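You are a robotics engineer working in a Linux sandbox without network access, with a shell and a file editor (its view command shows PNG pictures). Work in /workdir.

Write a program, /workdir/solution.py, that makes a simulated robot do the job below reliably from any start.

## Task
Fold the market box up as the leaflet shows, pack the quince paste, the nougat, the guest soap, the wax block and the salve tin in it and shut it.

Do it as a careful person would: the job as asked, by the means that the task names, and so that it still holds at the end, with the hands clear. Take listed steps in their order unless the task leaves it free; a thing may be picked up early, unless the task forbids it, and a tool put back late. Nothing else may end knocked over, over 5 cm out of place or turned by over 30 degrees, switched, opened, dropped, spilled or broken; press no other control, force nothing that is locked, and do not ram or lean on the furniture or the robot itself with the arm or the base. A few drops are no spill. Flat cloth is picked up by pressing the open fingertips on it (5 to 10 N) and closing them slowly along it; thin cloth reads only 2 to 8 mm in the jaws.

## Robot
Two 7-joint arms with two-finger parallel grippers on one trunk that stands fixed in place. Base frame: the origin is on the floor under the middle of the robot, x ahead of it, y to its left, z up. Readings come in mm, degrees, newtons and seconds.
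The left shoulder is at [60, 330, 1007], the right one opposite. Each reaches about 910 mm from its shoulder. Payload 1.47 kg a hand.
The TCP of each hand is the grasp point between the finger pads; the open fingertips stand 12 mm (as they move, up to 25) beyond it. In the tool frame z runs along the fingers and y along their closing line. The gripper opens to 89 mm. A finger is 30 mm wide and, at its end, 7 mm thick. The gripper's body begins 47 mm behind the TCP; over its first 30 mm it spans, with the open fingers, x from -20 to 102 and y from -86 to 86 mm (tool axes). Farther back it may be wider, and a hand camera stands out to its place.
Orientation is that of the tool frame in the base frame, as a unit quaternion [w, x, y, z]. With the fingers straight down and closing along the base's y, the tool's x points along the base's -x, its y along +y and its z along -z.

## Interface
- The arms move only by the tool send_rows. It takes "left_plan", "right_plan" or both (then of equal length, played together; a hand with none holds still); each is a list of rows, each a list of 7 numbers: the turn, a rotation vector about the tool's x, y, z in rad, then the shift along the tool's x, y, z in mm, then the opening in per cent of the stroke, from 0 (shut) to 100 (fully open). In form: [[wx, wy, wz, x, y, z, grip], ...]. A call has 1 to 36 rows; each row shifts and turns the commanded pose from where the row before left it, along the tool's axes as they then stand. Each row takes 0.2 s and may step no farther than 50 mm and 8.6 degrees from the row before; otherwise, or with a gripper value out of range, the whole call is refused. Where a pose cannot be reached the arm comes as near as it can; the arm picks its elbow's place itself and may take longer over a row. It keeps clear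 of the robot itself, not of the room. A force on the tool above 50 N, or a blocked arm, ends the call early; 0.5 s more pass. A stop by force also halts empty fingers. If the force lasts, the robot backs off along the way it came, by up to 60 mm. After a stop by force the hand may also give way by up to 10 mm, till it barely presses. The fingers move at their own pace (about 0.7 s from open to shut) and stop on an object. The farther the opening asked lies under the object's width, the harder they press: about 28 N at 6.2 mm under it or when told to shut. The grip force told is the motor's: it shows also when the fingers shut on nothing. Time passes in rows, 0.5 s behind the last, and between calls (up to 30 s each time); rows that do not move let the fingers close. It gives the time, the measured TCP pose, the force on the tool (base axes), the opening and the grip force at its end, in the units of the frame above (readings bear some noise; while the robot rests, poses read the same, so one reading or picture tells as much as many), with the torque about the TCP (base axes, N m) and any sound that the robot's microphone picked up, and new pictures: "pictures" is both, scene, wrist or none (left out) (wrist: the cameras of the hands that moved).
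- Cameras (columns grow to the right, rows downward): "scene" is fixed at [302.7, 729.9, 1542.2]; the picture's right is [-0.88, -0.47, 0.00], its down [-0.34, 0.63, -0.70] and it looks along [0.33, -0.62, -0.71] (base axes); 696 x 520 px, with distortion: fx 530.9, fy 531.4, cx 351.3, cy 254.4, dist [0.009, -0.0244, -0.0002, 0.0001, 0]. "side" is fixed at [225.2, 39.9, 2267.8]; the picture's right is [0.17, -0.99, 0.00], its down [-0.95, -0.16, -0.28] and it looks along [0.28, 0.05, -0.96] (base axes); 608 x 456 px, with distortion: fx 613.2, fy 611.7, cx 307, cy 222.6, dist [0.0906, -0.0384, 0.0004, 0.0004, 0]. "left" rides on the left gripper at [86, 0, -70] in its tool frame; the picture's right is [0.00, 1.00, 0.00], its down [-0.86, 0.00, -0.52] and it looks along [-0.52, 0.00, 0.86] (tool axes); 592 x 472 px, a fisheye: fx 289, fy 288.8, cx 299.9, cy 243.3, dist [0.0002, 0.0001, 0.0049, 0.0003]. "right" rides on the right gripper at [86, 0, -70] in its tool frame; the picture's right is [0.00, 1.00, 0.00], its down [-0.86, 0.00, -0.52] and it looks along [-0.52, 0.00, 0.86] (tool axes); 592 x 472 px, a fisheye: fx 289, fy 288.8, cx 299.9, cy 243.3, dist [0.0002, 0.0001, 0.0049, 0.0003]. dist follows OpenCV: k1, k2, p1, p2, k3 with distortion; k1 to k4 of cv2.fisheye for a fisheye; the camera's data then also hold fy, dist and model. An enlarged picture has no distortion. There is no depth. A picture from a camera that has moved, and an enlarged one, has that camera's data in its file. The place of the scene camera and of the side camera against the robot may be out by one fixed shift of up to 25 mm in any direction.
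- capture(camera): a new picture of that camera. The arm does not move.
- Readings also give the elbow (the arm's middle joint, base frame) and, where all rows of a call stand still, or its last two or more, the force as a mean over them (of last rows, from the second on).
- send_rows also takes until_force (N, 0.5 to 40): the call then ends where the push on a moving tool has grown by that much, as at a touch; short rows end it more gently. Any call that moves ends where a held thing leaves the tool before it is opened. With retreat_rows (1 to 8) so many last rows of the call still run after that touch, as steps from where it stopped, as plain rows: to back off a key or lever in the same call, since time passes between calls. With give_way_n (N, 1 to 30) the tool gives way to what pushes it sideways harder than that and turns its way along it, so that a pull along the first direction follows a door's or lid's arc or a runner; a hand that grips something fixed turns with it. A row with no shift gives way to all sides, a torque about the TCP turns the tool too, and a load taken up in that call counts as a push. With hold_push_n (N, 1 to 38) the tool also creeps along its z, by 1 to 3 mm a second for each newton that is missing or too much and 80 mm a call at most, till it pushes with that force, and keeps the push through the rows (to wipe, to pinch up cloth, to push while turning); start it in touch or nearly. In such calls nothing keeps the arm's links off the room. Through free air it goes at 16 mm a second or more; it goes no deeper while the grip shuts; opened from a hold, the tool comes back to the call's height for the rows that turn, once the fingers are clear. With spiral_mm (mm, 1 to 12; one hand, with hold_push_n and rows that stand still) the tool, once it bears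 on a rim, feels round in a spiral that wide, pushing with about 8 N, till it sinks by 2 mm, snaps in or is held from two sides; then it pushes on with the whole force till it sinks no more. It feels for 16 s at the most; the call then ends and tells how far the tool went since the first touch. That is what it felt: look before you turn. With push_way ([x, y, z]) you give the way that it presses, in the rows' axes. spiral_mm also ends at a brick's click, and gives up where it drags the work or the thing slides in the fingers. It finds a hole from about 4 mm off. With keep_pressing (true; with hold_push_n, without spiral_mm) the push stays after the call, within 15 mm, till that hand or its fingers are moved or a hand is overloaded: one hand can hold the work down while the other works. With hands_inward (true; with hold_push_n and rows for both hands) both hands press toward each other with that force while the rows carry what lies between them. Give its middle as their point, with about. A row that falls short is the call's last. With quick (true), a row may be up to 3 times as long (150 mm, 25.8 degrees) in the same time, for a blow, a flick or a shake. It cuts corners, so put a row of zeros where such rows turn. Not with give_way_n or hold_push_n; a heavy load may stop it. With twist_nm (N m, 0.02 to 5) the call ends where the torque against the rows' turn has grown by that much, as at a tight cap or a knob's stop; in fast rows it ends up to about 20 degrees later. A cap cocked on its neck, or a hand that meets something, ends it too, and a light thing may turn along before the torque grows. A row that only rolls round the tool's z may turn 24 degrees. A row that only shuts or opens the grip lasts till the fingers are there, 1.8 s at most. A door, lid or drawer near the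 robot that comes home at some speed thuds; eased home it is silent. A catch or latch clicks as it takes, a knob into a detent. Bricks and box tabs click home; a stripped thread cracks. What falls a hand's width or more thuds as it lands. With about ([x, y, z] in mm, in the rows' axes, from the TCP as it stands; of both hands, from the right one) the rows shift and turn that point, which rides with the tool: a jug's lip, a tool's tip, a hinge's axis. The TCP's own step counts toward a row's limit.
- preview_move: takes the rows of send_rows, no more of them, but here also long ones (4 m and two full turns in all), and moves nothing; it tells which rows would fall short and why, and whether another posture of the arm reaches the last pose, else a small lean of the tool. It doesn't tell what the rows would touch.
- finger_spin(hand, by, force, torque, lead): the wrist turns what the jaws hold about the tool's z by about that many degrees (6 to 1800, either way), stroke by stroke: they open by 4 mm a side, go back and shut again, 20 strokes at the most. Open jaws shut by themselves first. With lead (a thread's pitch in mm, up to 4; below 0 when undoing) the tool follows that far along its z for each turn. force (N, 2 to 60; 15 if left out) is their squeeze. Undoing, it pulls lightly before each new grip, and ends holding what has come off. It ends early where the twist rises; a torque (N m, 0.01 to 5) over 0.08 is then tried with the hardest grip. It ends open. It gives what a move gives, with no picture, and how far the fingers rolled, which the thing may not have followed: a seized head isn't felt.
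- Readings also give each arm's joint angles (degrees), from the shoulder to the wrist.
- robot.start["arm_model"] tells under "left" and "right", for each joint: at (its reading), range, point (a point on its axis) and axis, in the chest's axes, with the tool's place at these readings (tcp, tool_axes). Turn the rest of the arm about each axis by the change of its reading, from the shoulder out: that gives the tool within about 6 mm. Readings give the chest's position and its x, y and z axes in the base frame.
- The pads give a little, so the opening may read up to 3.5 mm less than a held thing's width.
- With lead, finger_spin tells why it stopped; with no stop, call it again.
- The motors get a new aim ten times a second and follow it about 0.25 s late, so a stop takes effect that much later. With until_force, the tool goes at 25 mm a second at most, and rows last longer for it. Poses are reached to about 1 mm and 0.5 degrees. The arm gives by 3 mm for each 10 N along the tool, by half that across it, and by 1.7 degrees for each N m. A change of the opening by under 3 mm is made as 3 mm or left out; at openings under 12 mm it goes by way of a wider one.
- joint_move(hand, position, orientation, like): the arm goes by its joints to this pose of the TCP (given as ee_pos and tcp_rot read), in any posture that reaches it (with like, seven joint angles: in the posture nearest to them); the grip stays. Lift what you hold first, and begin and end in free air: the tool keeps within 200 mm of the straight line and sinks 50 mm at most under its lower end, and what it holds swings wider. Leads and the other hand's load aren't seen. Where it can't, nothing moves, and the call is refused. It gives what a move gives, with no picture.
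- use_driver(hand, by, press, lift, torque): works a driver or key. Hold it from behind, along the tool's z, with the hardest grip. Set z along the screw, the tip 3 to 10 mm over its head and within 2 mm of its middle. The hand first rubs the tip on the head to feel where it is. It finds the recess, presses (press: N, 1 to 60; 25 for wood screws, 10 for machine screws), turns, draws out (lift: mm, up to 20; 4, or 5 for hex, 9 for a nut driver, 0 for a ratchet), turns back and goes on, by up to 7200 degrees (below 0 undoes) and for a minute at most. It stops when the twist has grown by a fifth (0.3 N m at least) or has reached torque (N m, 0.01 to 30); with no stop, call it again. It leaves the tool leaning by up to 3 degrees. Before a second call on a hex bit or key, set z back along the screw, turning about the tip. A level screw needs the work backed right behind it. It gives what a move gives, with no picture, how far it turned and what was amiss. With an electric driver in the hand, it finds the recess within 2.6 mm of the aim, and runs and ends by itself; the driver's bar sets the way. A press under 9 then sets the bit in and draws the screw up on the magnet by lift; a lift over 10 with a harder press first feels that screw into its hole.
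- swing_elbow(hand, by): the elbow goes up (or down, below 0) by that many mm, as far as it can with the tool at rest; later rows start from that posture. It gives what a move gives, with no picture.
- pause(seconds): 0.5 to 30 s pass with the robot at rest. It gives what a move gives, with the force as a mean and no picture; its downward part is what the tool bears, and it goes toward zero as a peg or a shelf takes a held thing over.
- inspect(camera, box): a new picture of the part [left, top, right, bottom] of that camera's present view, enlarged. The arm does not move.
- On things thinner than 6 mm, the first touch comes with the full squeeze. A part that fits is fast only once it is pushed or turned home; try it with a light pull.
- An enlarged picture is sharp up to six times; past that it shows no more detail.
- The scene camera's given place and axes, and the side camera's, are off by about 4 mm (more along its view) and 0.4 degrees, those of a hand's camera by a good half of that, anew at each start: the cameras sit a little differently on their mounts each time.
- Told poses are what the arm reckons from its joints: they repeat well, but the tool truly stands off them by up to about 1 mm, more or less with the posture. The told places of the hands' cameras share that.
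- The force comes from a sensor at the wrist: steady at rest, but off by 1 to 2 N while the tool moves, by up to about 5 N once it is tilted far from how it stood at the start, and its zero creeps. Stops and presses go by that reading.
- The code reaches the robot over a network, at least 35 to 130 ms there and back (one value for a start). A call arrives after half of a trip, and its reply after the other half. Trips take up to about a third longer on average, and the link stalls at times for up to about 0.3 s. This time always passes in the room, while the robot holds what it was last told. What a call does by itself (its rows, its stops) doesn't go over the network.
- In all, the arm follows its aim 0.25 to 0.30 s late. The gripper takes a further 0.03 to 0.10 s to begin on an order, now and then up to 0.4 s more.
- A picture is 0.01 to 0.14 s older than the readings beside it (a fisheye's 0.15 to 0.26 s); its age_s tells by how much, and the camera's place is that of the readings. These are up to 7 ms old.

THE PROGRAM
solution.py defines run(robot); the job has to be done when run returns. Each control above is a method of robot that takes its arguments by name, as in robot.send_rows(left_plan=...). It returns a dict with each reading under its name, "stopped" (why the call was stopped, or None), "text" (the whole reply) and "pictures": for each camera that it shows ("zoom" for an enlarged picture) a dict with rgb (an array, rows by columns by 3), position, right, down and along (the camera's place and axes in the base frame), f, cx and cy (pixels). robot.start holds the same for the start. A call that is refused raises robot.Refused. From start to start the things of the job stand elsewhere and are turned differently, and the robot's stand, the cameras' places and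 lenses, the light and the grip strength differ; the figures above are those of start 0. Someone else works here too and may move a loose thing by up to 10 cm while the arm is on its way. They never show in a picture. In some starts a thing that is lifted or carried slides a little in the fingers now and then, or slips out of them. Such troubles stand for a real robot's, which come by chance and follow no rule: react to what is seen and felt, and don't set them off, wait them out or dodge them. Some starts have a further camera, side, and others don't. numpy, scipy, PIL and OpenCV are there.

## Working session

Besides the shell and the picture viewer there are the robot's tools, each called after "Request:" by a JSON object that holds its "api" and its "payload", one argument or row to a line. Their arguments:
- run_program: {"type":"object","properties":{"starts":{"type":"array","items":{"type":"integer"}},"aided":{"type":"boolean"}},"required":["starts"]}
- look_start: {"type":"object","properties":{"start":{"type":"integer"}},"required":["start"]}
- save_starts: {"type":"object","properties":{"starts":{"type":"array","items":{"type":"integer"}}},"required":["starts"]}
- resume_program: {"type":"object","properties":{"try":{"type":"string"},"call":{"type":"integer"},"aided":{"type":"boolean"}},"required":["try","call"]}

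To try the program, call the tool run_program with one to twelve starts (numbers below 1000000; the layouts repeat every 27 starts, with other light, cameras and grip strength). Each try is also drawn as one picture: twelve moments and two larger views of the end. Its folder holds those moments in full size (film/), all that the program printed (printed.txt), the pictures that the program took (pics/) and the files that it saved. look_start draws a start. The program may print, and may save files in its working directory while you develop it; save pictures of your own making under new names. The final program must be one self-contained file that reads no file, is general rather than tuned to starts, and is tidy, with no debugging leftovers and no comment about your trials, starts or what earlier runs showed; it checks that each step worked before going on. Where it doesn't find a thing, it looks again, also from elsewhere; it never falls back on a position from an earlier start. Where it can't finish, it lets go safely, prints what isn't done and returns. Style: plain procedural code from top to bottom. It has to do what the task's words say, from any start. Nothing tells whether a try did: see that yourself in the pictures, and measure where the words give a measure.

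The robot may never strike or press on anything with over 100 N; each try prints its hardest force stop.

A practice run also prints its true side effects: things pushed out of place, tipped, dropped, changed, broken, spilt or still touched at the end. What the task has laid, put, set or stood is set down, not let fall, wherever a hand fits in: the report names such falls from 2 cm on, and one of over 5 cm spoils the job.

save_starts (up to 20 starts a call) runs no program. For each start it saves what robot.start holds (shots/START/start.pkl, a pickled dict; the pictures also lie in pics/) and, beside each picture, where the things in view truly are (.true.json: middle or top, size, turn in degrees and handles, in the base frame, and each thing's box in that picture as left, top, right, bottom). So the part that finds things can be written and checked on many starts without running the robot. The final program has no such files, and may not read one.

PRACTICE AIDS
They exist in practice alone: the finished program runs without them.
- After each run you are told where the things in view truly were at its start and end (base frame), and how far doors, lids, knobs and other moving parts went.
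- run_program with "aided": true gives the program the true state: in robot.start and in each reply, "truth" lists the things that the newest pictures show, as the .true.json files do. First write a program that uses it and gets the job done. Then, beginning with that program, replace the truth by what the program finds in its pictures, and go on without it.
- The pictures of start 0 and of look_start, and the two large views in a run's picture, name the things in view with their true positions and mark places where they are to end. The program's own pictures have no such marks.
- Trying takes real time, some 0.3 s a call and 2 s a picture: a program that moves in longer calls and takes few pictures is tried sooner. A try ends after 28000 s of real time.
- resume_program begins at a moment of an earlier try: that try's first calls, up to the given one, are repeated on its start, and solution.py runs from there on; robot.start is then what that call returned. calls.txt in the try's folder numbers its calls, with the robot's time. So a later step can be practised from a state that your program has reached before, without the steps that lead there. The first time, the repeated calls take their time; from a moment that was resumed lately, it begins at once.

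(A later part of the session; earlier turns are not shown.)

```bash
cd /workdir && cat src/a_base.py src/b_see.py
```

```text
"""Fold the market box, pack the five goods in it and shut it.

Box frame: origin in the middle of the base on the table, y toward the lid, z up.
Lengths are in mm and angles in degrees. A hand's aim is (TCP, rotation, opening).
"""
import contextlib
import re
import time

import cv2
import numpy as np
from scipy.optimize import least_squares
from scipy.spatial.transform import Rotation

HANDS = ('left', 'right')
SHOULDER = {'left': np.array([60., 330., 1007.]), 'right': np.array([60., -330., 1007.])}
OPEN = 88.8
S = {}


class Stuck(Exception):
    """A step did not work."""


def give_up(reason):
    raise Stuck(reason)


# ---------------------------------------------------------------- geometry

def vec(*a):
    return np.array(a, float)


def unit(v):
    v = np.asarray(v, float)
    return v / (np.linalg.norm(v, axis=-1, keepdims=True) + 1e-12)


def sind(a):
    return np.sin(np.radians(a))


def cosd(a):
    return np.cos(np.radians(a))


def bearing(v):
    return np.degrees(np.arctan2(v[1], v[0]))


def wrap(a, period=360):
    return (a + period / 2) % period - period / 2


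def rot(axis, a):
    return cv2.Rodrigues(unit(axis) * np.radians(a))[0]


def rz(a):
    return rot([0, 0, 1], a)


def frame(z, x):
    z = unit(z)
    x = unit(np.asarray(x, float) - z * (z @ x))
    return np.column_stack([x, np.cross(z, x), z])


def down(a):
    """Fingers straight down, the camera toward the bearing a."""
    return frame([0, 0, -1], [cosd(a), sind(a), 0])


def lean(toward, a):
    """Turn that leans the hand's upper end toward a bearing."""
    return rot([-sind(toward), cosd(toward), 0], a)


def inside(polygon, points):
    """Which of the points lie in the polygon."""
    x, y = points[..., 0], points[..., 1]
    result = np.zeros(x.shape, bool)
    for (x0, y0), (x1, y1) in zip(polygon, np.roll(polygon, -1, 0)):
        if y0 != y1:
            result ^= ((y0 > y) != (y1 > y)) & (x < x0 + (y - y0) * (x1 - x0) / (y1 - y0))
    return result


def tip_ahead(gap):
    """How far the fingertips stand beyond the TCP."""
    return float(np.interp(gap, [0, 11, 22, 33, 44, 55, 66.7, 78, OPEN],
                           [24.9, 25.6, 25.8, 25.3, 24.2, 22.4, 20, 16.7, 12.5]))


def hand_blocks(gap):
    """The hand as blocks (low corner, high corner) in the tool frame."""
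    t, g = tip_ahead(gap), gap / 2
    blocks = [((-26, -53, -170), (26, 53, -46)), ((-57, -25, -122), (0, 25, -82))]
    for s in (-1, 1):
        for y0, y1, z0, z1 in ((g, g + 7, t - 16, t), (g, g + 15, t - 50, t - 14),
                               (g - 8, g + 26, t - 62, t - 44), (10, 53 + .38 * gap, -70, t - 58)):
            blocks.append(((-16, min(s * y0, s * y1), z0), (16, max(s * y0, s * y1), z1)))
    return np.array(blocks, float)


# ---------------------------------------------------------------- the blank

def mirrored(points):
    return [(-x, y) for x, y in points]


def both_ways(points):
    return points + mirrored(points)[::-1]


def box_panels():
    """name: (parent, a point of the hinge, its axis, the outline as it lies flat)."""
    panels = {
        'base': (None, (0, 0), (1, 0), both_ways([(86.3, -70.7), (86.3, 70.7)])),
        'front': ('base', (0, -70.7), (-1, 0), both_ways([(86, -70.7), (86, -121.1)])),
        'rim': ('front', (0, -121.1), (-1, 0), both_ways([(85, -121.1), (85, -126.8)])),
        'inner': ('rim', (0, -126.8), (-1, 0), both_ways([(84, -126.8), (81, -177.2)])),
        'back': ('base', (0, 70.7), (1, 0), both_ways([(86, 70.7), (86, 121.1)])),
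        'lid': ('back', (0, 121.1), (1, 0), both_ways([(82.5, 121.1), (82.5, 253.7)])),
        'flap': ('lid', (0, 253.7), (1, 0), both_ways([(78, 253.7), (66, 296.4)]))}
    for side, s in (('right', 1), ('left', -1)):
        flip = list if s > 0 else mirrored
        panels[side + ' side'] = ('base', (s * 86.3, 0), (0, -s), flip(
            [(86.3, -67.6), (137, -67.6), (137, 67.6), (86.3, 67.6)]))
        panels[side + ' front ear'] = (side + ' side', (0, -67.6), (-1, 0), flip(
            [(89, -67.6), (89, -129), (125.3, -129), (135.3, -109), (135.3, -67.6)]))
        panels[side + ' back ear'] = (side + ' side', (0, 67.6), (1, 0), flip(
            [(89, 67.6), (89, 124.2), (125.3, 124.2), (135.3, 104.2), (135.3, 67.6)]))
        panels[side + ' wing'] = ('lid', (s * 82, 0), (0, -s), flip(
            [(82, 126.5), (91, 128), (100, 134), (108, 142), (117, 157), (125.5, 174), (125.5, 231), (82, 247.5)]))
    return {name: (*p[:3], np.array(p[3], float)) for name, p in panels.items()}


PANELS = box_panels()


def folded(angles):
    """For each panel the turn and shift that take it from the flat blank to its place in the box frame."""
    places = {}
    for name, (parent, point, axis, _) in PANELS.items():
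        R, t = places.get(parent, (np.eye(3), vec(0, 0, .9)))
        Q, p = rot([*axis, 0], angles.get(name, 0)), vec(*point, 0)
        places[name] = (R @ Q, t + R @ (p - Q @ p))
    return places


def on_blank(points):
    return np.any([inside(p[3], points) for p in PANELS.values()], 0)


def panel_edges(name, step=6):
    """Points along a panel's outline, their outward normals, and whether the flat blank ends there."""
    corners = PANELS[name][3]
    points, normals = [], []
    for a, b in zip(corners, np.roll(corners, -1, 0)):
        length = np.linalg.norm(b - a)
        normal = unit([b[1] - a[1], a[0] - b[0]])
        normal *= np.sign(normal @ (a - corners.mean(0)))
        count = int(length / step)
        points += [a + (b - a) * (i + .5) / count for i in range(count)]
        normals += [normal] * count
    points, normals = np.array(points), np.array(normals)
    free = ~on_blank(points + 2 * normals) & ~on_blank(points + 6 * normals)
    return np.pad(points, ((0, 0), (0, 1))), np.pad(normals, ((0, 0), (0, 1))), free


EDGES = {name: panel_edges(name) for name in PANELS}
RIM = np.vstack([points[free, :2] for points, _, free in EDGES.values()])


def set_box(x, y, yaw):
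    S['box'] = vec(x, y, yaw)


def W(p):
    """Box frame to base frame."""
    x, y, yaw = S['box']
    return np.asarray(p, float) @ rz(yaw).T + (x, y, S['table'])


def L(p):
    """Base frame to box frame."""
    x, y, yaw = S['box']
    return (np.asarray(p, float) - (x, y, S['table'])) @ rz(yaw)


# ---------------------------------------------------------------- cameras

def camera(view, errors=None):
    """Place and axes (right, down, along as columns) of a view, less the error of the camera's mount."""
    e = (S['mount'] if errors is None else errors)[view['hand']]
    return view['position'] + view['axes'] @ e[:3], view['axes'] @ cv2.Rodrigues(np.radians(e[3:]))[0]


def pixels(view, local):
    """Fisheye projection of points given in the camera's axes."""
    x, y, z = np.moveaxis(local, -1, 0)
    r = np.hypot(x, y) + 1e-9
    t = np.arctan2(r, z)
    t = t * np.polyval([*view['dist'][::-1], 1], np.minimum(t, 1.5) ** 2) / r
    return np.stack([view['cx'] + view['f'] * x * t, view['cy'] + view['fy'] * y * t], -1)


def project(view, points, errors=None):
    position, axes = camera(view, errors)
    return pixels(view, (points - position) @ axes)


def sample(image, uv):
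    flat = uv.reshape(-1, uv.shape[-2], 2).astype(np.float32)
    values = cv2.remap(image, flat[..., 0], flat[..., 1], cv2.INTER_LINEAR)
    return values.reshape(uv.shape[:-1] + image.shape[2:])


def pose(hand, reply=None):
    reply = reply or S['reply']
    w, x, y, z = reply[hand + '_tcp_rot']
    return vec(*reply[hand + '_ee_pos']), Rotation.from_quat([x, y, z, w]).as_matrix()


def other(hand):
    return HANDS[hand == 'left']


def make_view(hand, reply):
    """A hand camera's picture, with what the robot itself hides in it."""
    view = dict(reply['pictures'][hand], hand=hand)
    view['position'] = vec(*view['position'])
    view['axes'] = np.column_stack([view['right'], view['down'], view['along']])
    view['log'] = np.log(view['rgb'].astype(np.float32) + 4)
    height, width = view['rgb'].shape[:2]
    clear = np.zeros((height, width), np.uint8)
    cv2.circle(clear, (int(view['cx']), int(view['cy'])), int(view['f'] * 1.0), 1, -1)
    p, R = pose(hand, reply)
    steps = np.stack(np.meshgrid(*[np.linspace(0, 1, 5)] * 3), -1).reshape(-1, 3)
    for low, high in hand_blocks(reply[hand + '_finger_gap']):
        local = ((low - 1.5 + steps * (high - low + 3)) @ R.T + p - view['position']) @ view['axes']
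        cv2.fillConvexPoly(clear, cv2.convexHull(pixels(view, local).astype(np.int32)), 0)
    clear[:3] = clear[-3:] = 0
    view['clear'] = clear
    p, R = pose(other(hand), reply)
    gap = reply[other(hand) + '_finger_gap']
    wrist, elbow = p - 247 * R[:, 2], vec(*reply[other(hand) + '_elbow'])
    view['arm'] = [(p + R @ (0, s * y, z), r) for s in (-1, 1)
                   for y, z, r in ((gap / 2 + 3, 12, 20), (gap / 2 + 7, -12, 24), (gap / 2 + 15, -40, 40))]
    view['arm'] += [(p + R @ (0, 0, -z), 62) for z in (90, 130, 170, 210)] + [(p + R @ (90, 0, -85), 35)]
    view['arm'] += [(wrist + (elbow - wrist) * s, 75) for s in np.linspace(0, 1, 7)]
    return view


def visible(view, points):
    """Which points are in the picture and not behind the robot."""
    seen = sample(view['clear'].astype(np.float32), project(view, points)) > .99
    rays = points - view['position']
    length = np.linalg.norm(rays, axis=-1)
    for centre, radius in view['arm']:
        along = np.clip(rays @ (centre - view['position']) / length ** 2, 0, 1)
        seen &= np.linalg.norm(along[..., None] * rays + view['position'] - centre, axis=-1) > radius
    return seen


def grid(x0, x1, y0, y1, step, height=0):
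    """Points of a level plane; rows run along x and columns along y."""
    x, y = np.meshgrid(np.arange(x0, x1, step), np.arange(y0, y1, step), indexing='ij')
    return np.stack([x, y, np.full(x.shape, S['table'] + height)], -1).astype(float)


def tones(view, points):
    """Brightness, redness and yellowness at points, as logarithms against the table's wood."""
    if 'wood' not in view:
        near = edge_x(0) + 20 if 'edge' in S else 540
        spots = grid(near, near + 260, -450, 550, 12)
        values = sample(view['log'], project(view, spots))[visible(view, spots)]
        if len(values) < 30:
            raise Stuck('the table is not in view')
        low, high = np.percentile(values[:, 1], [15, 50])
        view['wood'] = np.median(values[(values[:, 1] >= low) & (values[:, 1] <= high)], 0)
    r, g, b = np.moveaxis(sample(view['log'], project(view, points)) - view['wood'], -1, 0)
    return np.stack([g, r - g, g - b], -1)


def plan_view(views, points):
    """The views' tones merged at the points, the nearer camera counting more, and where any view saw."""
    total, weight = 0, 0
    for view in views:
        w = visible(view, points) * (400 / np.linalg.norm(points - view['position'], axis=-1)) ** 8
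        total, weight = total + w[..., None] * tones(view, points), weight + w
    return total / (weight[..., None] + 1e-12), weight > 0


# ---------------------------------------------------------------- finding the box

def model_edges(view, angles, names):
    """The named panels' edge points that the view sees, as {name: (flat points, flat normals)}."""
    places = folded(angles)
    eye = L(view['position'])
    chosen = {}
    for name in names:
        R, t = places[name]
        points, normals, free = EDGES[name]
        children = [n for n in PANELS if PANELS[n][0] == name] + [name] * (name != 'base')
        for child in children:
            _, point, axis, _ = PANELS[child]
            on_hinge = abs((points[:, :2] - point) @ (axis[1], -axis[0])) < 1
            free = free | on_hinge & (abs(angles.get(child, 0)) > 40)
        if abs((R @ (0, 0, 1))[2]) < .9:
            free = free | ~on_blank(points[:, :2] + 1.5 * normals[:, :2])
        facing = unit(eye - points @ R.T - t) @ R[:, 2]
        points = points + np.outer(np.sign(facing), (0, 0, .9))
        placed = points @ R.T + t
        seen = free & visible(view, W(placed))
        for cover, (Q, u) in places.items():
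            if cover != name:
                a, b = (eye - u) @ Q, (placed - u) @ Q
                crossing = a[2] / (a[2] - b[:, 2] + 1e-9)
                hit = (crossing > 0) & (crossing < 1) & (abs(b[:, 2]) > 1.5)
                seen &= ~(hit & inside(PANELS[cover][3], a + crossing[:, None] * (b - a)))
        if seen.any():
            chosen[name] = (points[seen], normals[seen])
    return chosen


def place_edges(chosen, angles, box, table):
    """Base-frame points and normals of chosen edges."""
    places = folded(angles)
    points = np.vstack([p @ places[n][0].T + places[n][1] for n, (p, _) in chosen.items()])
    normals = np.vstack([v @ places[n][0].T for n, (_, v) in chosen.items()])
    tangents = np.vstack([np.cross(v, (0, 0, 1)) @ places[n][0].T for n, (_, v) in chosen.items()])
    R = rz(box[2])
    return points @ R.T + (box[0], box[1], table), normals @ R.T, tangents @ R.T


def across(view, points, normals, tangents):
    """Picture places of edge points and the picture directions that lead across the edge, off the card."""
    uv = project(view, points)
    way = unit(project(view, points + tangents) - uv)[:, ::-1] * (1, -1)
    return uv, way * np.where(((project(view, points + normals) - uv) * way).sum(1) < 0, -1, 1)[:, None]


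def edge_steps(view, uv, way, reach):
    """Offsets along each way, and how steeply the brightness falls there."""
    offsets = np.arange(-reach - 2, reach + 2.1, .5)
    line = uv[:, None] + offsets[:, None] * way[:, None]
    aside = way[:, None, ::-1] * (1, -1)
    green = view['rgb'][..., 1].astype(np.float32)
    profile = sum(sample(green, line + k * aside) for k in (-1.2, 0, 1.2)) / 3 + 8
    fall = (profile[:, 2:-6] + profile[:, 3:-5] - profile[:, 5:-3] - profile[:, 6:-2])
    return offsets[4:-4], fall / (profile[:, :-8] + profile[:, 8:])


def fit_box(views, names, hinges=(), reaches=(8, 4, 2.5, 2), calibrate=False):
    """Move the box's model, with the named hinges, onto the edges in the views. Gives the share that is found."""
    angles = S['angles']
    prior = np.r_[S['box'], 0, [angles.get(h, 0) for h in hinges]]
    spread = np.r_[30, 30, 15, .5, [12] * len(hinges)]
    now = prior.copy()
    if calibrate:
        now = np.r_[now, S['table'], S['mount']['left'], S['mount']['right']]
        prior = np.r_[prior, S['table'], np.zeros(12)]
        spread = np.r_[spread, S['table doubt'], ([2] * 3 + [.25] * 3) * 2]

    def unpack(v):
        bent = dict(angles, **dict(zip(hinges, v[4:])))
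        if calibrate:
            return v[:3], bent, v[-13], {'left': v[-12:-6], 'right': v[-6:]}
        return v[:3], bent, S['table'], S['mount']

    def misses(v):
        box, bent, table, mount = unpack(v)
        parts = [((project(view, place_edges(chosen, bent, box, table)[0], mount) - target) * way).sum(1) + v[3]
                 for view, chosen, target, way, *_ in matches]
        return np.concatenate(parts)

    def residuals(v):
        return np.r_[misses(v) * weights, (v - prior) / spread * 1.5]

    share = 0
    for reach in reaches:
        matches = []
        for view in views:
            chosen = model_edges(view, angles, names)
            if chosen:
                edges = place_edges(chosen, angles, S['box'], S['table'])
                uv, way = across(view, *edges)
                offsets, fall = edge_steps(view, uv, way, reach)
                flat = edges[0][:, 2] < S['table'] + 3
                fall = np.where(flat[:, None], fall, np.maximum(fall, -.7 * fall))
                best = (np.minimum(fall, .2) + .1 * fall - .06 * (offsets / reach) ** 2).argmax(1)
                near = np.maximum(fall, 0) ** 4 * (abs(offsets - offsets[best, None]) < 1.3) + 1e-12
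                shift = (near * offsets).sum(1) / near.sum(1)
                strength = np.clip((fall[np.arange(len(best)), best] - .03) / .07, 0, 1)
                near = np.maximum(view['f'] * 1.4 / np.linalg.norm(edges[0] - view['position'], axis=1), 1.2)
                matches.append((view, chosen, uv + way * shift[:, None], way, strength, near))
        if sum(len(m[2]) for m in matches) < 20:
            return 0
        strength = np.concatenate([m[4] for m in matches])
        for scale in (reach, reach / 2, max(.5, reach / 4)):
            weights = strength / np.sqrt(1 + (misses(now) / scale) ** 2)
            now = least_squares(residuals, now, method='lm', x_scale=spread, max_nfev=3 * len(now) + 4).x
        S['box'], bent, S['table'], S['mount'] = unpack(now)
        angles.update(bent)
        share = np.mean((abs(misses(now)) < np.concatenate([m[5] for m in matches])) & (strength > .3))
    return share


def carried_by(hinge):
    """A panel and all the panels that turn with it."""
    names = [hinge]
    for name, (parent, *_) in PANELS.items():
        names += [name] * (parent in names)
    return names


def scan_hinge(views, hinge):
    """The angle, out of all that a hinge may have, at which the views best show the edges that turn with it."""
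    scores = []
    for a in range(0, 121, 2):
        angles, found = dict(S['angles'], **{hinge: a}), [[]]
        for view in views:
            chosen = model_edges(view, angles, carried_by(hinge))
            if chosen:
                _, fall = edge_steps(view, *across(view, *place_edges(chosen, angles, S['box'], S['table'])), 3)
                found.append(np.clip((np.maximum(fall, -.7 * fall).max(1) - .03) / .1, 0, 1))
        found = np.concatenate(found)
        scores.append(((found - .35).sum() / np.sqrt(len(found) + 10), a))
    return max(scores)[1]


def search_box(views):
    """Search around the box's last place for where its outline stands out light from the table."""
    shifts = np.stack(np.meshgrid(*[np.arange(-126, 127, 6.)] * 2, [0]), -1).reshape(-1, 1, 3)
    chosen = [model_edges(view, S['angles'], PANELS) for view in views]
    found = []
    for turn in range(-30, 31, 3):
        score = np.zeros(len(shifts))
        for view, edges in zip(views, chosen):
            if edges:
                points, normals, _ = (v[::3] for v in place_edges(edges, S['angles'], S['box'] + (0, 0, turn), S['table']))
                light = np.where(view['clear'], cv2.GaussianBlur(view['log'][..., 1], (0, 0), 2), np.nan)
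                light = np.pad(light[:-1, :-1].astype(np.float32), ((0, 1), (0, 1)), constant_values=np.nan)
                inner, outer = (sample(light, project(view, points + s * normals + shifts)) for s in (-5, 5))
                score += np.clip(np.nan_to_num(inner - outer) * (outer > 0), -.4, .4).sum(1)
        found.append((score.max(), *shifts[score.argmax(), 0, :2], turn))
    S['box'] = S['box'] + max(found)[1:]
    return fit_box(views, PANELS, reaches=(12, 8, 4, 2.5, 2))


def find_blank(views):
    """Search the whole table for the flat blank. Gives the share of its outline that is found."""
    step = 5
    points = grid(200, 1050, -600, 700, step)
    tone, seen = plan_view(views, points)
    card = (seen * np.clip(np.minimum((tone[..., 0] - .35) / .15, (.01 - tone[..., 1]) / .04), -1, 1))
    around = np.stack(np.meshgrid(*[np.arange(-70, 71) * step] * 2, indexing='ij'), -1)
    found = []
    for yaw in range(0, 360, 4):
        shape = on_blank(around @ rz(yaw)[:2, :2]).astype(np.uint8)
        stencil = 2.6 * shape - 1.6 * cv2.dilate(shape, np.ones((11, 11), np.uint8))
        score = cv2.filter2D(card, -1, stencil, borderType=cv2.BORDER_CONSTANT)
        at = np.unravel_index(score.argmax(), score.shape)
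        found.append((score[at], *points[at][:2], wrap(yaw)))
    first = max(found)
    second = max(f for f in found if abs(wrap(f[3] - first[3])) > 90)
    fits = []
    for _, *box in (first, second):
        set_box(*box)
        fits.append((fit_box(views, PANELS, reaches=(10, 5, 3)), *S['box']))
    set_box(*max(fits)[1:])
    return fit_box(views, PANELS, reaches=(3, 2), calibrate=True)


# ---------------------------------------------------------------- the table

def edge_x(y):
    """Where the table's near edge lies."""
    return S['edge'][0] + S['edge'][1] * y


def find_edge(views):
    """Find the table's near edge, where the redder floor gives way to the wood. Gives how clear it is."""
    step = 2
    points = grid(250, 640, -330, 450, step)
    local = L(points)[..., :2]
    card = cv2.dilate(on_blank(local).astype(np.uint8), np.ones((9, 9), np.uint8)) > 0
    total = np.zeros(points.shape[:2], np.float32)
    for view in views:
        tone = tones(view, points)
        good = visible(view, points) & ~card & (points[..., 0] < view['position'][0] + 10)
        floor = np.clip(np.hypot(tone[..., 1], tone[..., 2]) / .09, 0, 1).astype(np.float32)
        change = cv2.filter2D(floor, -1, np.repeat([[1.], [-1.]], 10, 0) / 10)
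        total += change * cv2.erode(good.astype(np.uint8), np.ones((21, 1), np.uint8))
    rows, columns = np.indices(total.shape).astype(np.float32)
    lines = []
    for slope in np.arange(-.25, .25, .004):
        score = cv2.remap(total, columns, rows + np.float32(slope * points[..., 1] / step), cv2.INTER_LINEAR).mean(1)
        lines.append((score.max(), points[score.argmax(), 0, 0] - step / 2, slope))
    score, *S['edge'] = max(lines)
    return score


def map_table(views):
    """How far each spot of the table is from anything that is not bare wood, the box or one of the goods."""
    points = grid(200, 1100, -700, 800, 4)
    free = np.zeros(points.shape[:2], bool)
    for view in views:
        tone = tones(view, points)
        free |= visible(view, points) & (tone[..., 0] < .45) & (np.hypot(tone[..., 1], tone[..., 2]) < .075)
    free |= cv2.dilate(on_blank(L(points)[..., :2]).astype(np.uint8), np.ones((5, 5), np.uint8)) > 0
    for x, y, _ in S['goods'].values():
        free |= np.hypot(points[..., 0] - x, points[..., 1] - y) < 48
    free = cv2.medianBlur(free.astype(np.uint8), 7)
    free[points[..., 0] < edge_x(points[..., 1]) + 15] = 1
    count, parts, stats, _ = cv2.connectedComponentsWithStats(1 - free)
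    free[stats[parts, cv2.CC_STAT_AREA] < 150] = 1
    S['room'] = 4 * (cv2.distanceTransform(free, cv2.DIST_L2, 5) - cv2.distanceTransform(1 - free, cv2.DIST_L2, 5))


def room(points):
    """Distance from the leaflet, the wall and the table's ends."""
    cells = np.round((np.asarray(points)[..., :2] - (200, -700)) / 4).astype(int)
    cells = np.clip(cells, 0, np.array(S['room'].shape) - 1)
    return S['room'][cells[..., 0], cells[..., 1]]


# ---------------------------------------------------------------- the goods

def block(length, width):
    return vec(length / 2, width / 2) * [(1, 1), (-1, 1), (-1, -1), (1, -1)]


def regular(corners, radius):
    a = np.arange(corners) * 360 / corners
    return radius * np.column_stack([cosd(a), sind(a)])


HEIGHT = 20
# A good's outline and the turn that repeats it; the hue and least depth of its colour and how far down that goes;
# the ways to grip it as (bearing of the closing line, width), the first of them for packing; its place in the box.
GOODS = {
    'quince paste': dict(outline=block(70, 36), repeat=180, hue=(10, 48), depth=.3, skirt=20,
                         grips=((90, 36), (0, 70)), slot=(39, -27)),
    'nougat': dict(outline=block(70, 34), repeat=180, hue=(130, 195), depth=.24, skirt=20,
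                   grips=((90, 34), (0, 70)), slot=(-39, -27)),
    'wax block': dict(outline=regular(6, 24), repeat=60, hue=(60, 110), depth=.3, skirt=20,
                      grips=((0, 42),), slot=(-52, 25)),
    'salve tin': dict(outline=regular(24, 23), repeat=15, hue=(335, 368), depth=.42, skirt=7,
                      grips=((0, 46),), slot=(52, 25)),
    'guest soap': dict(outline=block(56, 40), repeat=180, hue=(200, 260), depth=.08, skirt=20,
                       grips=((0, 56), (90, 40)), slot=(0, 30))}


def colour_mask(name, tone):
    hue = np.degrees(np.arctan2(tone[..., 2], tone[..., 1]))
    low, high = GOODS[name]['hue']
    mask = ((hue - low) % 360 < high - low) & (np.hypot(tone[..., 1], tone[..., 2]) > GOODS[name]['depth'])
    return mask & (tone[..., 0] > (.12 if name == 'guest soap' else -1.4))


def outside_silhouette(name, points, place, eye):
    """How far points of the level of its top lie outside a good's silhouette; eye is relative to that level."""
    top = GOODS[name]['outline'] @ rz(place[2])[:2, :2].T + place[:2]
    foot = eye[:2] + (top - eye[:2]) * eye[2] / (eye[2] + GOODS[name]['skirt'])
    sides = np.roll(top, -1, 0) - top
    normals = unit(np.vstack([sides, eye[:2] - place[:2], place[:2] - eye[:2]]))[:, ::-1] * (1, -1)
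    return (points @ normals.T - (np.vstack([top, foot]) @ normals.T).max(0)).max(1)


def spot_good(name, view, points, allowed):
    """The best match for a good in a plan view: (misfit, [x, y, yaw]), or None."""
    step = points[1, 0, 0] - points[0, 0, 0]
    tone, seen = tones(view, points), visible(view, points)
    mask = (colour_mask(name, tone) & seen & allowed).astype(np.uint8)
    mask = cv2.morphologyEx(mask, cv2.MORPH_OPEN, np.ones((2, 2), np.uint8), anchor=(0, 0), borderValue=0)[:-1, :-1]
    mask = np.pad(mask, ((1, 0), (1, 0)))
    _, parts = cv2.connectedComponents(cv2.dilate(mask, np.ones((int(8 / step) | 1,) * 2, np.uint8)))
    sure = cv2.erode((seen & allowed).astype(np.uint8), np.ones((5, 5), np.uint8), borderValue=0)
    area = cv2.contourArea(GOODS[name]['outline'].astype(np.float32))
    eye = view['position'] - (0, 0, points[0, 0, 2])
    matches = []
    for part in np.flatnonzero(np.bincount((parts * mask).ravel())[1:] * step ** 2 > .2 * area) + 1:
        hull = cv2.convexHull(cv2.findNonZero((parts == part) * mask))
        if not .45 < cv2.contourArea(hull) * step ** 2 / area < 2.4:
            continue
        filled = cv2.fillConvexPoly(np.zeros_like(mask), hull, 1)
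        border = (filled > cv2.erode(filled, np.ones((3, 3), np.uint8))) & (mask > 0)
        rim = points[border & (sure > 0)][:, :2]
        if len(rim) * step < 60:
            continue
        middle = points[filled > 0][:, :2].mean(0)
        starts = [vec(*middle, a) for a in np.arange(0, GOODS[name]['repeat'], 15)]
        start = min(starts, key=lambda v: np.std(outside_silhouette(name, rim, v, eye)))
        fit = least_squares(lambda v: np.r_[outside_silhouette(name, rim, v, eye) - v[3], .1 * len(rim) ** .5 * v[3]],
                            np.r_[start, 0], loss='soft_l1', max_nfev=25)
        misfit = np.mean(abs(fit.fun)) + .4 * abs(fit.x[3]) + 3 * (1 - len(rim) / border.sum())
        if name == 'guest soap' and np.percentile(-tone[filled > 0][:, 1:].sum(1), 85) < .36:
            misfit += 1.5
        matches.append((misfit, fit.x[:3]))
    return min(matches, key=lambda m: m[0], default=None)


def off_box(points, eye):
    """Which points lie in the tray, or else are neither hidden by the box nor have it behind them."""
    result, local = np.ones(points.shape[:-1], bool), L(points)
    for name, (R, t) in folded(S['angles']).items():
        a, b = (L(eye) - t) @ R, (local - t) @ R
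        result &= ~inside(PANELS[name][3], a + (a[2] / (a[2] - b[..., 2] + 1e-9))[..., None] * (b - a))
    within = (abs(local[..., :2]) < (84, 68)).all(-1) & ('back' in S['angles'])
    return (cv2.erode(result.astype(np.uint8), np.ones((5, 5), np.uint8)) > 0) | within


def find_goods(views, names, points):
    """Look for goods on the table, within a plan grid at the level of their tops. Gives {name: [x, y, yaw]}."""
    found = {}
    on_table = points[..., 0] > edge_x(points[..., 1]) - 20
    for view in views:
        for name in names:
            allowed = on_table & off_box(points, view['position']) if name == 'guest soap' else on_table
            match = spot_good(name, view, points, allowed)
            if match and match[0] < 3.5:
                misfit = match[0] + np.linalg.norm(match[1][:2] - view['position'][:2]) / 300
                found[name] = min(found.get(name, (np.inf,)), (misfit, match[1]), key=lambda m: m[0])
    return {name: place for name, (_, place) in found.items()}
```

```bash
cd /workdir && cat src/c_move.py; cat dev/shim.py; cat dev/x1.py
```

```text
# ---------------------------------------------------------------- moving

def call(name, **arguments):
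    reply = getattr(S['robot'], name)(**arguments)
    S['reply'] = {**S['reply'], **reply}
    return reply


def gap_of(hand):
    return S['reply'][hand + '_finger_gap']


def tip_at(p, R, gap=0):
    """Aim that puts the middle between the fingertips at a point of the base frame."""
    return np.asarray(p, float) - R[:, 2] * tip_ahead(gap), R, gap


def tip(p, R, gap=0):
    """The same in the box frame."""
    return tip_at(W(p), rz(S['box'][2]) @ R, gap)


def finger(p, side, R, gap):
    """Aim that puts the tip of the finger on the given side at p."""
    return tip(np.asarray(p, float) - R[:, 1] * np.sign(R[:, 1] @ side) * (gap / 2 + 3.3), R, gap)


def touch(p, normal, R):
    """Aim at which the shut fingers' rounded end touches a face at p."""
    d = -R.T @ normal
    corner = vec(11.5 * np.tanh(8 * d[0]), 6.5 * np.tanh(8 * d[1]), -4)
    return tip(p - R @ (corner + 4 * vec(d[0], 0, d[2]) / max(np.hypot(d[0], d[2]), .3)), R)


def tip_drop(R):
    """How far the lowest corner of the shut fingertips lies under their middle."""
    return 11.5 * abs(R[2, 0]) + 4 * (np.hypot(R[2, 0], R[2, 2]) - abs(R[2, 2])) + 6.5 * abs(R[2, 1])


def here(hand, shift=(0, 0, 0), gap=None):
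    """Aim at a shift, in the box's axes, from where the hand is."""
    p, R = pose(hand)
    return p + rz(S['box'][2]) @ shift, R, S['gap'][hand] if gap is None else gap


def raised(hand, height):
    """Aim above the hand, with the fingertips that high over the table; a stretched arm draws in as it rises."""
    p, R = pose(hand)
    p = p + (0, 0, max(5, S['table'] + height - p[2] - 25 * R[2, 2]))
    arm = p - 247 * R[:, 2] - SHOULDER[hand]
    return p - unit(arm * (1, 1, 0)) * 1.1 * max(0, np.linalg.norm(arm) - 710), R, S['gap'][hand]


def turn_between(a, b):
    return Rotation.from_matrix(a[1].T @ b[1]).as_rotvec()


def row(a, b):
    return [float(v) for v in (*turn_between(a, b), *(a[1].T @ (b[0] - a[0])), np.clip(b[2] / OPEN * 100, 0, 100))]


def lay_out(starts, aims, step, turn):
    """Cut the hands' lists of aims into steps of a row each, the hands keeping pace."""
    ways = {hand: [starts[hand]] for hand in aims}
    for i in range(max(map(len, aims.values()))):
        legs = {hand: (ways[hand][-1], aims[hand][min(i, len(aims[hand]) - 1)]) for hand in aims}
        size = max(max(np.linalg.norm(b[0] - a[0]) / step, np.degrees(np.linalg.norm(turn_between(a, b))) / turn)
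                   for a, b in legs.values())
        count = max(1, int(np.ceil(size - 1e-6)))
        for hand, (a, b) in legs.items():
            w = turn_between(a, b)
            ways[hand] += [(a[0] + (b[0] - a[0]) * s, a[1] @ cv2.Rodrigues(w * s)[0], b[2])
                           for s in np.arange(1, count + 1) / count]
    return ways


def go(left=None, right=None, step=45, turn=8.4, rest=0, onward=False, holding=False, short_ok=False, **options):
    """Move through aims. With onward the rows go on from the last aim, not from the pose that a load has bent."""
    aims = {h: a if isinstance(a, list) else [a] for h, a in zip(HANDS, (left, right)) if a is not None}
    aims = {h: a + a[-1:] * (max(map(len, aims.values())) - len(a) + rest) for h, a in aims.items()}
    while True:
        starts = {h: S['aim'][h] if onward and h in S['aim'] else (*pose(h), S['gap'][h]) for h in aims}
        ways = lay_out(starts, aims, step, turn)
        total = len(next(iter(ways.values()))) - 1
        done = min(total, 36)
        reply = call('send_rows', **options,
                     **{h + '_plan': [row(a, b) for a, b in zip(way[:done], way[1:])] for h, way in ways.items()})
        stop, short = reply['stopped'] or '', 'out of reach' in reply['text']
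        if stop:
            done = min(done, int(re.search(r'stopped in row (\d+)|$', reply['text']).group(1) or done))
        for hand, way in ways.items():
            S['gap'][hand], S['aim'][hand] = way[done][2], way[done]
            if stop or short:
                del S['aim'][hand]
        if 'left the tool' in stop and not holding:
            done = min(done, total - 1)
        elif stop and 'as was asked' not in stop and 'left the tool' not in stop:
            raise Stuck(stop)
        elif short and not short_ok:
            raise Stuck(re.search(r'.*out of reach.*', reply['text']).group())
        elif stop or short or done == total:
            return reply
        aims, onward = {h: way[done + 1:] for h, way in ways.items()}, True


def outward(hand, p):
    return bearing(np.asarray(p)[:2] - SHOULDER[hand][:2])


def tilt_and_yaw(hand, aim, twist=0):
    """Split an aim's rotation into a lean and a bearing, taken on the side that the wrist's range allows."""
    p, R = aim[:2]
    axis = np.cross((0, 0, -1), R[:, 2])
    tilt = unit(axis) * np.arctan2(np.linalg.norm(axis), -R[2, 2])
    middle = outward(hand, p - 247 * R[:, 2]) + twist
    return tilt, middle + wrap(bearing(cv2.Rodrigues(-tilt)[0] @ R[:, 0]) - middle)


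def fly(left=None, right=None, speed=2, **options):
    """Move through free air, turning the way round that keeps the last joint off its ends."""
    ways = {}
    for hand, aims in zip(HANDS, (left, right)):
        if aims is None:
            continue
        a = (*pose(hand), S['gap'][hand])
        tilt_a, yaw_a = tilt_and_yaw(hand, a, S['reply'][hand + '_joint angles'][6] * (1 if hand == 'left' else -1))
        ways[hand] = []
        for b in aims if isinstance(aims, list) else [aims]:
            tilt_b, yaw_b = tilt_and_yaw(hand, b)
            angle = np.hypot(yaw_b - yaw_a, np.degrees(np.linalg.norm(tilt_b - tilt_a)))
            count = max(1, int(np.ceil(max(np.linalg.norm(b[0] - a[0]) / 45, angle / 7.5) / speed)))
            for s in np.arange(1, count + 1) / count:
                R = cv2.Rodrigues(tilt_a + (tilt_b - tilt_a) * s)[0] @ down(yaw_a + (yaw_b - yaw_a) * s)
                ways[hand].append((a[0] + (b[0] - a[0]) * s, R, b[2]))
            a, tilt_a, yaw_a = b, tilt_b, yaw_b
    if speed > 1:
        options['quick'] = True
    go(**ways, step=49 * speed, turn=8.5 * speed, **options)
    if any(np.linalg.norm(pose(hand)[0] - way[-1][0]) > 2 for hand, way in ways.items()):
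        call('pause', seconds=.7)


def unwind(*hands):
    """Rows let an elbow wander: bring it back, high and a little outward. For hands in free air."""
    for hand in hands:
        p, R = pose(hand)
        mirror = 1 if hand == 'right' else -1
        toward = outward(hand, p - 247 * R[:, 2])
        natural = vec(mirror * toward - 30, 28, 30, 110, 0, 55, mirror * (toward - tilt_and_yaw(hand, (p, R))[1]))
        target = dict(hand=hand, position=p.tolist(), orientation=vec(*S['reply'][hand + '_tcp_rot']).tolist())
        for share in (1, .5, 1, .3, .5, 1):
            joints = vec(*S['reply'][hand + '_joint angles'])
            if abs(joints[2] - 20) < 25:
                break
            with contextlib.suppress(S['robot'].Refused):
                call('joint_move', like=(joints + share * (natural - joints)).tolist(), **target)


def press_down(hand, force):
    """Press on what lies under the hand, take out the sideways strain, and keep pressing till the hand is moved."""
    way = [float(v) for v in pose(hand)[1].T @ (0, 0, -1)]
    free = vec(*S['reply'][hand + '_force'])
    go(**{hand: here(hand)}, rest=2, hold_push_n=force, keep_pressing=True, push_way=way)
    p, R, gap = here(hand)
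    strain = (S['reply'][hand + '_force'] - free) * (1, 1, 0)
    go(**{hand: (p + strain / 4, R, gap)}, rest=1, hold_push_n=force, keep_pressing=True, push_way=way)
    del S['aim'][hand]


def parked(hand):
    """The way to where a hand waits, beside the work."""
    return [raised(hand, 150), tip_at((430, SHOULDER[hand][1] * 1.1, S['table'] + 240), down(0))]


def look(*hands):
    """Views from the hands' cameras, once these have come to rest."""
    time.sleep(.3)
    views = []
    for hand in hands:
        call('capture', camera=hand)
        views.append(make_view(hand, S['reply']))
    return views


def locate(views, *hinges):
    """Fit the box and the named hinges to views; nothing is changed where they don't show it about as expected."""
    before = S['box'], S['angles']
    for reaches in ((8, 4, 2.5, 2), (24, 16, 12, 8, 4, 2.5, 2)):
        S['angles'] = dict(before[1])
        if fit_box(views, PANELS, hinges, reaches) > .6:
            return True
        S['box'], S['angles'] = before
    return False


def from_above(*hands, height=250):
    """Views from well above the box."""
    fly(**{hand: [raised(hand, 170), tip((100 * s, 80, height), down(90 - 60 * s), S['gap'][hand])]
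           for hand, s in zip(HANDS, (-1, 1)) if hand in hands})
    unwind(*hands)
    return look(*hands)


def overview(*hands):
    """Find the box from above, even if it has been moved. Gives the views."""
    for height in (250, 310):
        views = from_above(*hands, height=height)
        before = S['box']
        if locate(views) or search_box(views) > .55:
            return views
        S['box'] = before
    raise Stuck('the box is not to be seen')


def bent(views, hinge, angle, leeway):
    """Whether the views show the box with a hinge standing at about this angle."""
    S['angles'][hinge] = angle
    found = locate(views)
    seen = scan_hinge(views, hinge)
    if abs(seen - angle) > leeway:
        S['angles'][hinge] = seen
    return found and abs(seen - angle) <= leeway


def holds(hand):
    return S['gap'][hand] == 0 and gap_of(hand) > 1


def let_go(hand):
    """Open the hand if it grips something, and lift it over the walls."""
    if holds(hand):
        go(**{hand: here(hand, gap=min(gap_of(hand) + 30, OPEN))}, rest=1)
        if hand + ' side' in S['angles'] and S['angles'].get('inner', 0) < 80:
            S['angles'][hand + ' side'] = 70
    go(**{hand: raised(hand, 72)})


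def persist(what, attempt, *arguments):
    """Repeat an attempt till its own check shows that it has worked, looking afresh before each repeat."""
    for turn in range(3):
        try:
            if turn:
                let_go('right')
                let_go('left')
                overview(*HANDS)
            if attempt(*arguments):
                return
        except Stuck as trouble:
            print('A try was broken off: %s.' % trouble)
    raise Stuck(what)


# ======== development shim
import pickle as _pk, copy as _cp, glob as _gl, sys as _sys, traceback as _tb
_D = {'n': 0, 'T': {}, 'looks': [], 'marks': [], 'step': ''}
_call0, _go0, _look0, _fit0, _run0, _recheck0, _scan0 = call, go, look, fit_box, run, recheck, scan_hinge
_SHORT = {'left side': 'left side', 'front wall': 'front', 'wall top': 'rim', 'inner wall': 'inner', 'back wall': 'back', 'lid flap': 'flap',
          'right lid wing': 'right wing', 'left lid wing': 'left wing'}
def _state():
    st = {k: v for k, v in S.items() if k != 'robot'}
    st['reply'] = {k: v for k, v in S['reply'].items() if k not in ('pictures', 'text', 'truth')}
    return _cp.deepcopy(st)
def _note(r):
    for t in r.get('truth') or []:
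        n = t['name'].replace('market box ', '')
        _D['T'][_SHORT.get(n, n)] = dict(t, t=r.get('t', S['reply']['t']))
def call(name, **kw):
    _D['n'] += 1
    q0 = {h: S['reply'][h + '_joint angles'] for h in HANDS}
    r = _call0(name, **kw); _note(r)
    if name not in ('capture', 'pause'):
        with open('calls.pkl', 'ab') as f_: _pk.dump((_D['n'], name, kw, q0, {k: v for k, v in r.items() if k not in ('pictures', 'truth')}), f_)
    extra = [l for l in r['text'].split('\n') if l.startswith(('heard', 'stopped', 'stops')) or 'out of reach' in l or 'other arm' in l]
    if name not in ('capture', 'pause'):
        s = ''
        for h in HANDS:
            if h + '_plan' in kw:
                p, R = pose(h); g = gap_of(h); J = r[h + '_joint angles']
                s += ' %s%s F%s g%.1f' % (h[0].upper(), np.round(L(p + R[:, 2] * tip_ahead(g))).astype(int).tolist(), np.round(rz(-S['box'][2]) @ r[h + '_force']).astype(int).tolist(), g)
                if J[5] < 10: s += ' J6=%.0f' % J[5]
                if abs(J[0]) > 140: s += ' J1=%.0f' % J[0]
                if abs(J[6]) > 160: s += ' J7=%.0f' % J[6]
        f = _sys._getframe(1)
        while f.f_code.co_name in ('go', 'fly', 'call', '_go0'): f = f.f_back
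        print(('#%d %.0fs %s' % (_D['n'], r['t'], f.f_code.co_name) + s).replace(', ', ','), ' | '.join(e[:130] for e in extra).replace('the force on the tool changed by as much as was asked', 'touch').split('; the commanded')[0])
    return r
def look(*hands):
    time.sleep(.3); views = []; replies = []
    for h in hands:
        call('capture', camera=h); views.append(make_view(h, S['reply']))
        replies.append((h, _D['n'], {k: v for k, v in S['reply']['pictures'][h].items() if k != 'rgb'}))
    if SCENE and _sys._getframe(1).f_code.co_name not in ('survey_views', 'close_views', 'see_blank', 'take', 'pack_good', 'shift_good'): call('capture', camera='scene')
    _D['looks'].append(dict(S=_state(), cams=replies, T=_cp.deepcopy(_D['T']), by=[_sys._getframe(i).f_code.co_name for i in (1, 2)], step=_D['step']))
    _pk.dump(_D['looks'], open('looks.pkl', 'wb'))
    return views
def _truthline():
    b = _D['T'].get('market box')
    if not b: return ''
    e = rz(-b['yaw']) @ vec(*(S['box'][:2] - b['centre'][:2]), 0)
    return 'err(%.1f,%.1f,%.1f) tilt%d%s ' % (e[0], e[1], wrap(S['box'][2] - b['yaw']), b['tilt'], '' if b['t'] > S['reply']['t'] - 2 else ' OLD') + ' '.join(
        '%s=%.0f/%.0f' % (''.join(w[0] for w in n.split()) if ' ' in n else n, v['now'], S['angles'].get(n, 0)) for n, v in _D['T'].items()
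        if 'now' in v and v['t'] > S['reply']['t'] - 2 and abs(v['now'] - S['angles'].get(n, 0)) > 3.5)
def fit_box(views, names, *a, **kw):
    b = S['box'].copy(); share = _fit0(views, names, *a, **kw)
    who = _sys._getframe(1).f_code.co_name
    if who == 'locate': who = '@' + _sys._getframe(2).f_code.co_name
    if who != 'find_blank' or kw.get('calibrate'):
        print('   fit %s L%d %.2f' % (who, len(_D['looks']) - 1, share), np.round(S['box'], 1).tolist(), 'z%.1f' % S['table'], 'moved', np.round(S['box'] - b, 1).tolist(), _truthline())
    t = _D['T'].get('market box')
    if CHEAT and who[0] == '@' and t:
        if t['tilt'] < 5 and (np.abs(S['box'][:2] - t['centre'][:2]).max() > 2.5 or abs(wrap(S['box'][2] - t['yaw'])) > 1.5):
            set_box(*t['centre'][:2], t['yaw']); print('   CHEAT')
        elif t['tilt'] >= 5: S['box'] = b
        for n, v in _D['T'].items():
            if 'now' in v and v['t'] > S['reply']['t'] - 2 and n in S['angles']: S['angles'][n] = v['now']
    return share
def T(tag=''):
    call('capture', camera='scene'); b = _D['T']['market box']; e = L((*b['centre'][:2], 740))
    print('   T', tag, 'box at (%.0f,%.0f,%.1f) tilt%d' % (e[0], e[1], wrap(b['yaw'] - S['box'][2]), b['tilt']), ' '.join(
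        '%s=%.0f' % (''.join(w[0] for w in n.split()) if ' ' in n else n, v['now']) for n, v in _D['T'].items() if 'now' in v and v['t'] > S['reply']['t'] - .5 and abs(v['now']) > 3),
        '|', ' '.join('%s F%s M%s g%.1f' % (h[0].upper(), np.round(rz(-S['box'][2]) @ S['reply'][h + '_force']).astype(int).tolist(), np.round(rz(-S['box'][2]) @ S['reply'][h + '_ft_torque'], 2).tolist(), gap_of(h)) for h in HANDS).replace(', ', ','))
def _gooderr(n, p):
    t = _D['T'].get(n)
    return '%s%s' % (n[:2], np.round(p).astype(int).tolist()) + (' err(%.1f,%.1f,%.0f) z%d tilt%d' % (*(p[:2] - t['centre'][:2]), wrap(p[2] - t['yaw'] + 30 * (n == 'wax block'), GOODS[n]['repeat']), t['centre'][2], t['tilt']) if t else '')
def recheck(views, names):
    m = _recheck0(views, names)
    if names: print('   see L%d' % (len(_D['looks']) - 1), ' '.join(n + ' NONE' if n in m else _gooderr(n, S['goods'][n]) for n in names))
    return m
def scan_hinge(views, h):
    a = _scan0(views, h); t = _D['T'].get(h, {})
    print('   scan L%d %s %d true %s%s' % (len(_D['looks']) - 1, h, a, t.get('now'), ' OLD' * (t.get('t', 0) < S['reply']['t'] - 3)))
    return a
def _wrap(i, what, step):
    def f():
        if _D.get('resume') is not None:
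            if i < _D['resume']['i']: return
            S.update(_D['resume']['S']); S['reply'].update(S['robot'].start); _D['n'] = _D['resume']['n']; _D['T'] = _D['resume']['T']; _D['resume'] = None
        if i > LAST: return
        _D['step'] = step.__name__
        _D['marks'].append(dict(i=i, S=_state(), n=_D['n'], T=_cp.deepcopy(_D['T']))); _pk.dump(_D['marks'], open('marks.pkl', 'wb'))
        print('==== STEP %d %s after call %d  wall %.0f' % (i, step.__name__, _D['n'], time.time() - _D['t0']))
        try: step()
        except Stuck: _tb.print_exc(limit=-3, file=_sys.stdout); call('capture', camera='scene'); raise
        if i == 0: print('   edge', np.round(S['edge'], 3), ' '.join(_gooderr(n, p) for n, p in S['goods'].items()))
    return what, f
def run(robot):
    global print
    _D['t0'] = time.time(); log = open('log.txt', 'w', buffering=1); import builtins
    def print(*a, **k):
        builtins.print(*a, file=log)
        if str(a[0]).startswith(('Stopped', 'The ', 'wall', 'A try')): builtins.print(*a)
    _tb_print = _tb.print_exc
    _tb.print_exc = lambda limit=None, file=None: _tb_print(limit=limit, file=log)
    S['reply'] = dict(robot.start); _note(robot.start)
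    if robot.start['t'] > .5:
        ms = [m for k in FROM.split() for f in _gl.glob('/workdir/runs/%s*/marks.pkl' % k) for m in _pk.load(open(f, 'rb'))]
        if EXP: ms += [dict(k, n=k['cams'][-1][1]) for r in FROM.split() for f in _gl.glob('/workdir/runs/%s*/looks.pkl' % r) for k in _pk.load(open(f, 'rb'))]
        _D['resume'] = min(ms, key=lambda m: abs(m['S']['reply']['t'] - robot.start['t']) + np.abs(np.array(m['S']['reply']['left_ee_pos']) - robot.start['left_ee_pos']).sum() / 10)
        if EXP: _D['resume']['i'] = EXP[0]; STEPS[EXP[0]] = ('experiment', EXP[1])
    STEPS[:] = [_wrap(i, *s) for i, s in enumerate(STEPS)]
    _run0(robot)
    print('wall %.0f sim %.0f' % (time.time() - _D['t0'], S['reply']['t']))
_go1 = go
TRACE = {}
def go(left=None, right=None, **kw):
    who = _sys._getframe(1).f_code.co_name
    a = left if right is None else right if left is None else None
    if who not in TRACE or a is None: return _go1(left, right, **kw)
    a = a if isinstance(a, list) else [a]; h = 'left' if right is None else 'right'; n = TRACE[who]
    for i in range(0, len(a), n):
        k = dict(kw)
        if i: k['onward'] = True
        if i + n < len(a): k.pop('rest', 0)
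        r = _go1(**{h: a[i:i + n]}, **k); T('%s %d' % (who, i))
        if PIC: call('capture', camera=h)
    return r
PIC = False
_run1 = run
def run(robot):
    global LAST, PIC
    if robot.start['t'] < 100: TRACE['side_up'] = 1; LAST = 2
    else: TRACE['front_over'] = 1; LAST = 4; PIC = True
    _run1(robot)
def persist(what, attempt, *a):
    attempt(*a)
    if attempt.__name__ == 'side_up': raise Stuck('end')
```

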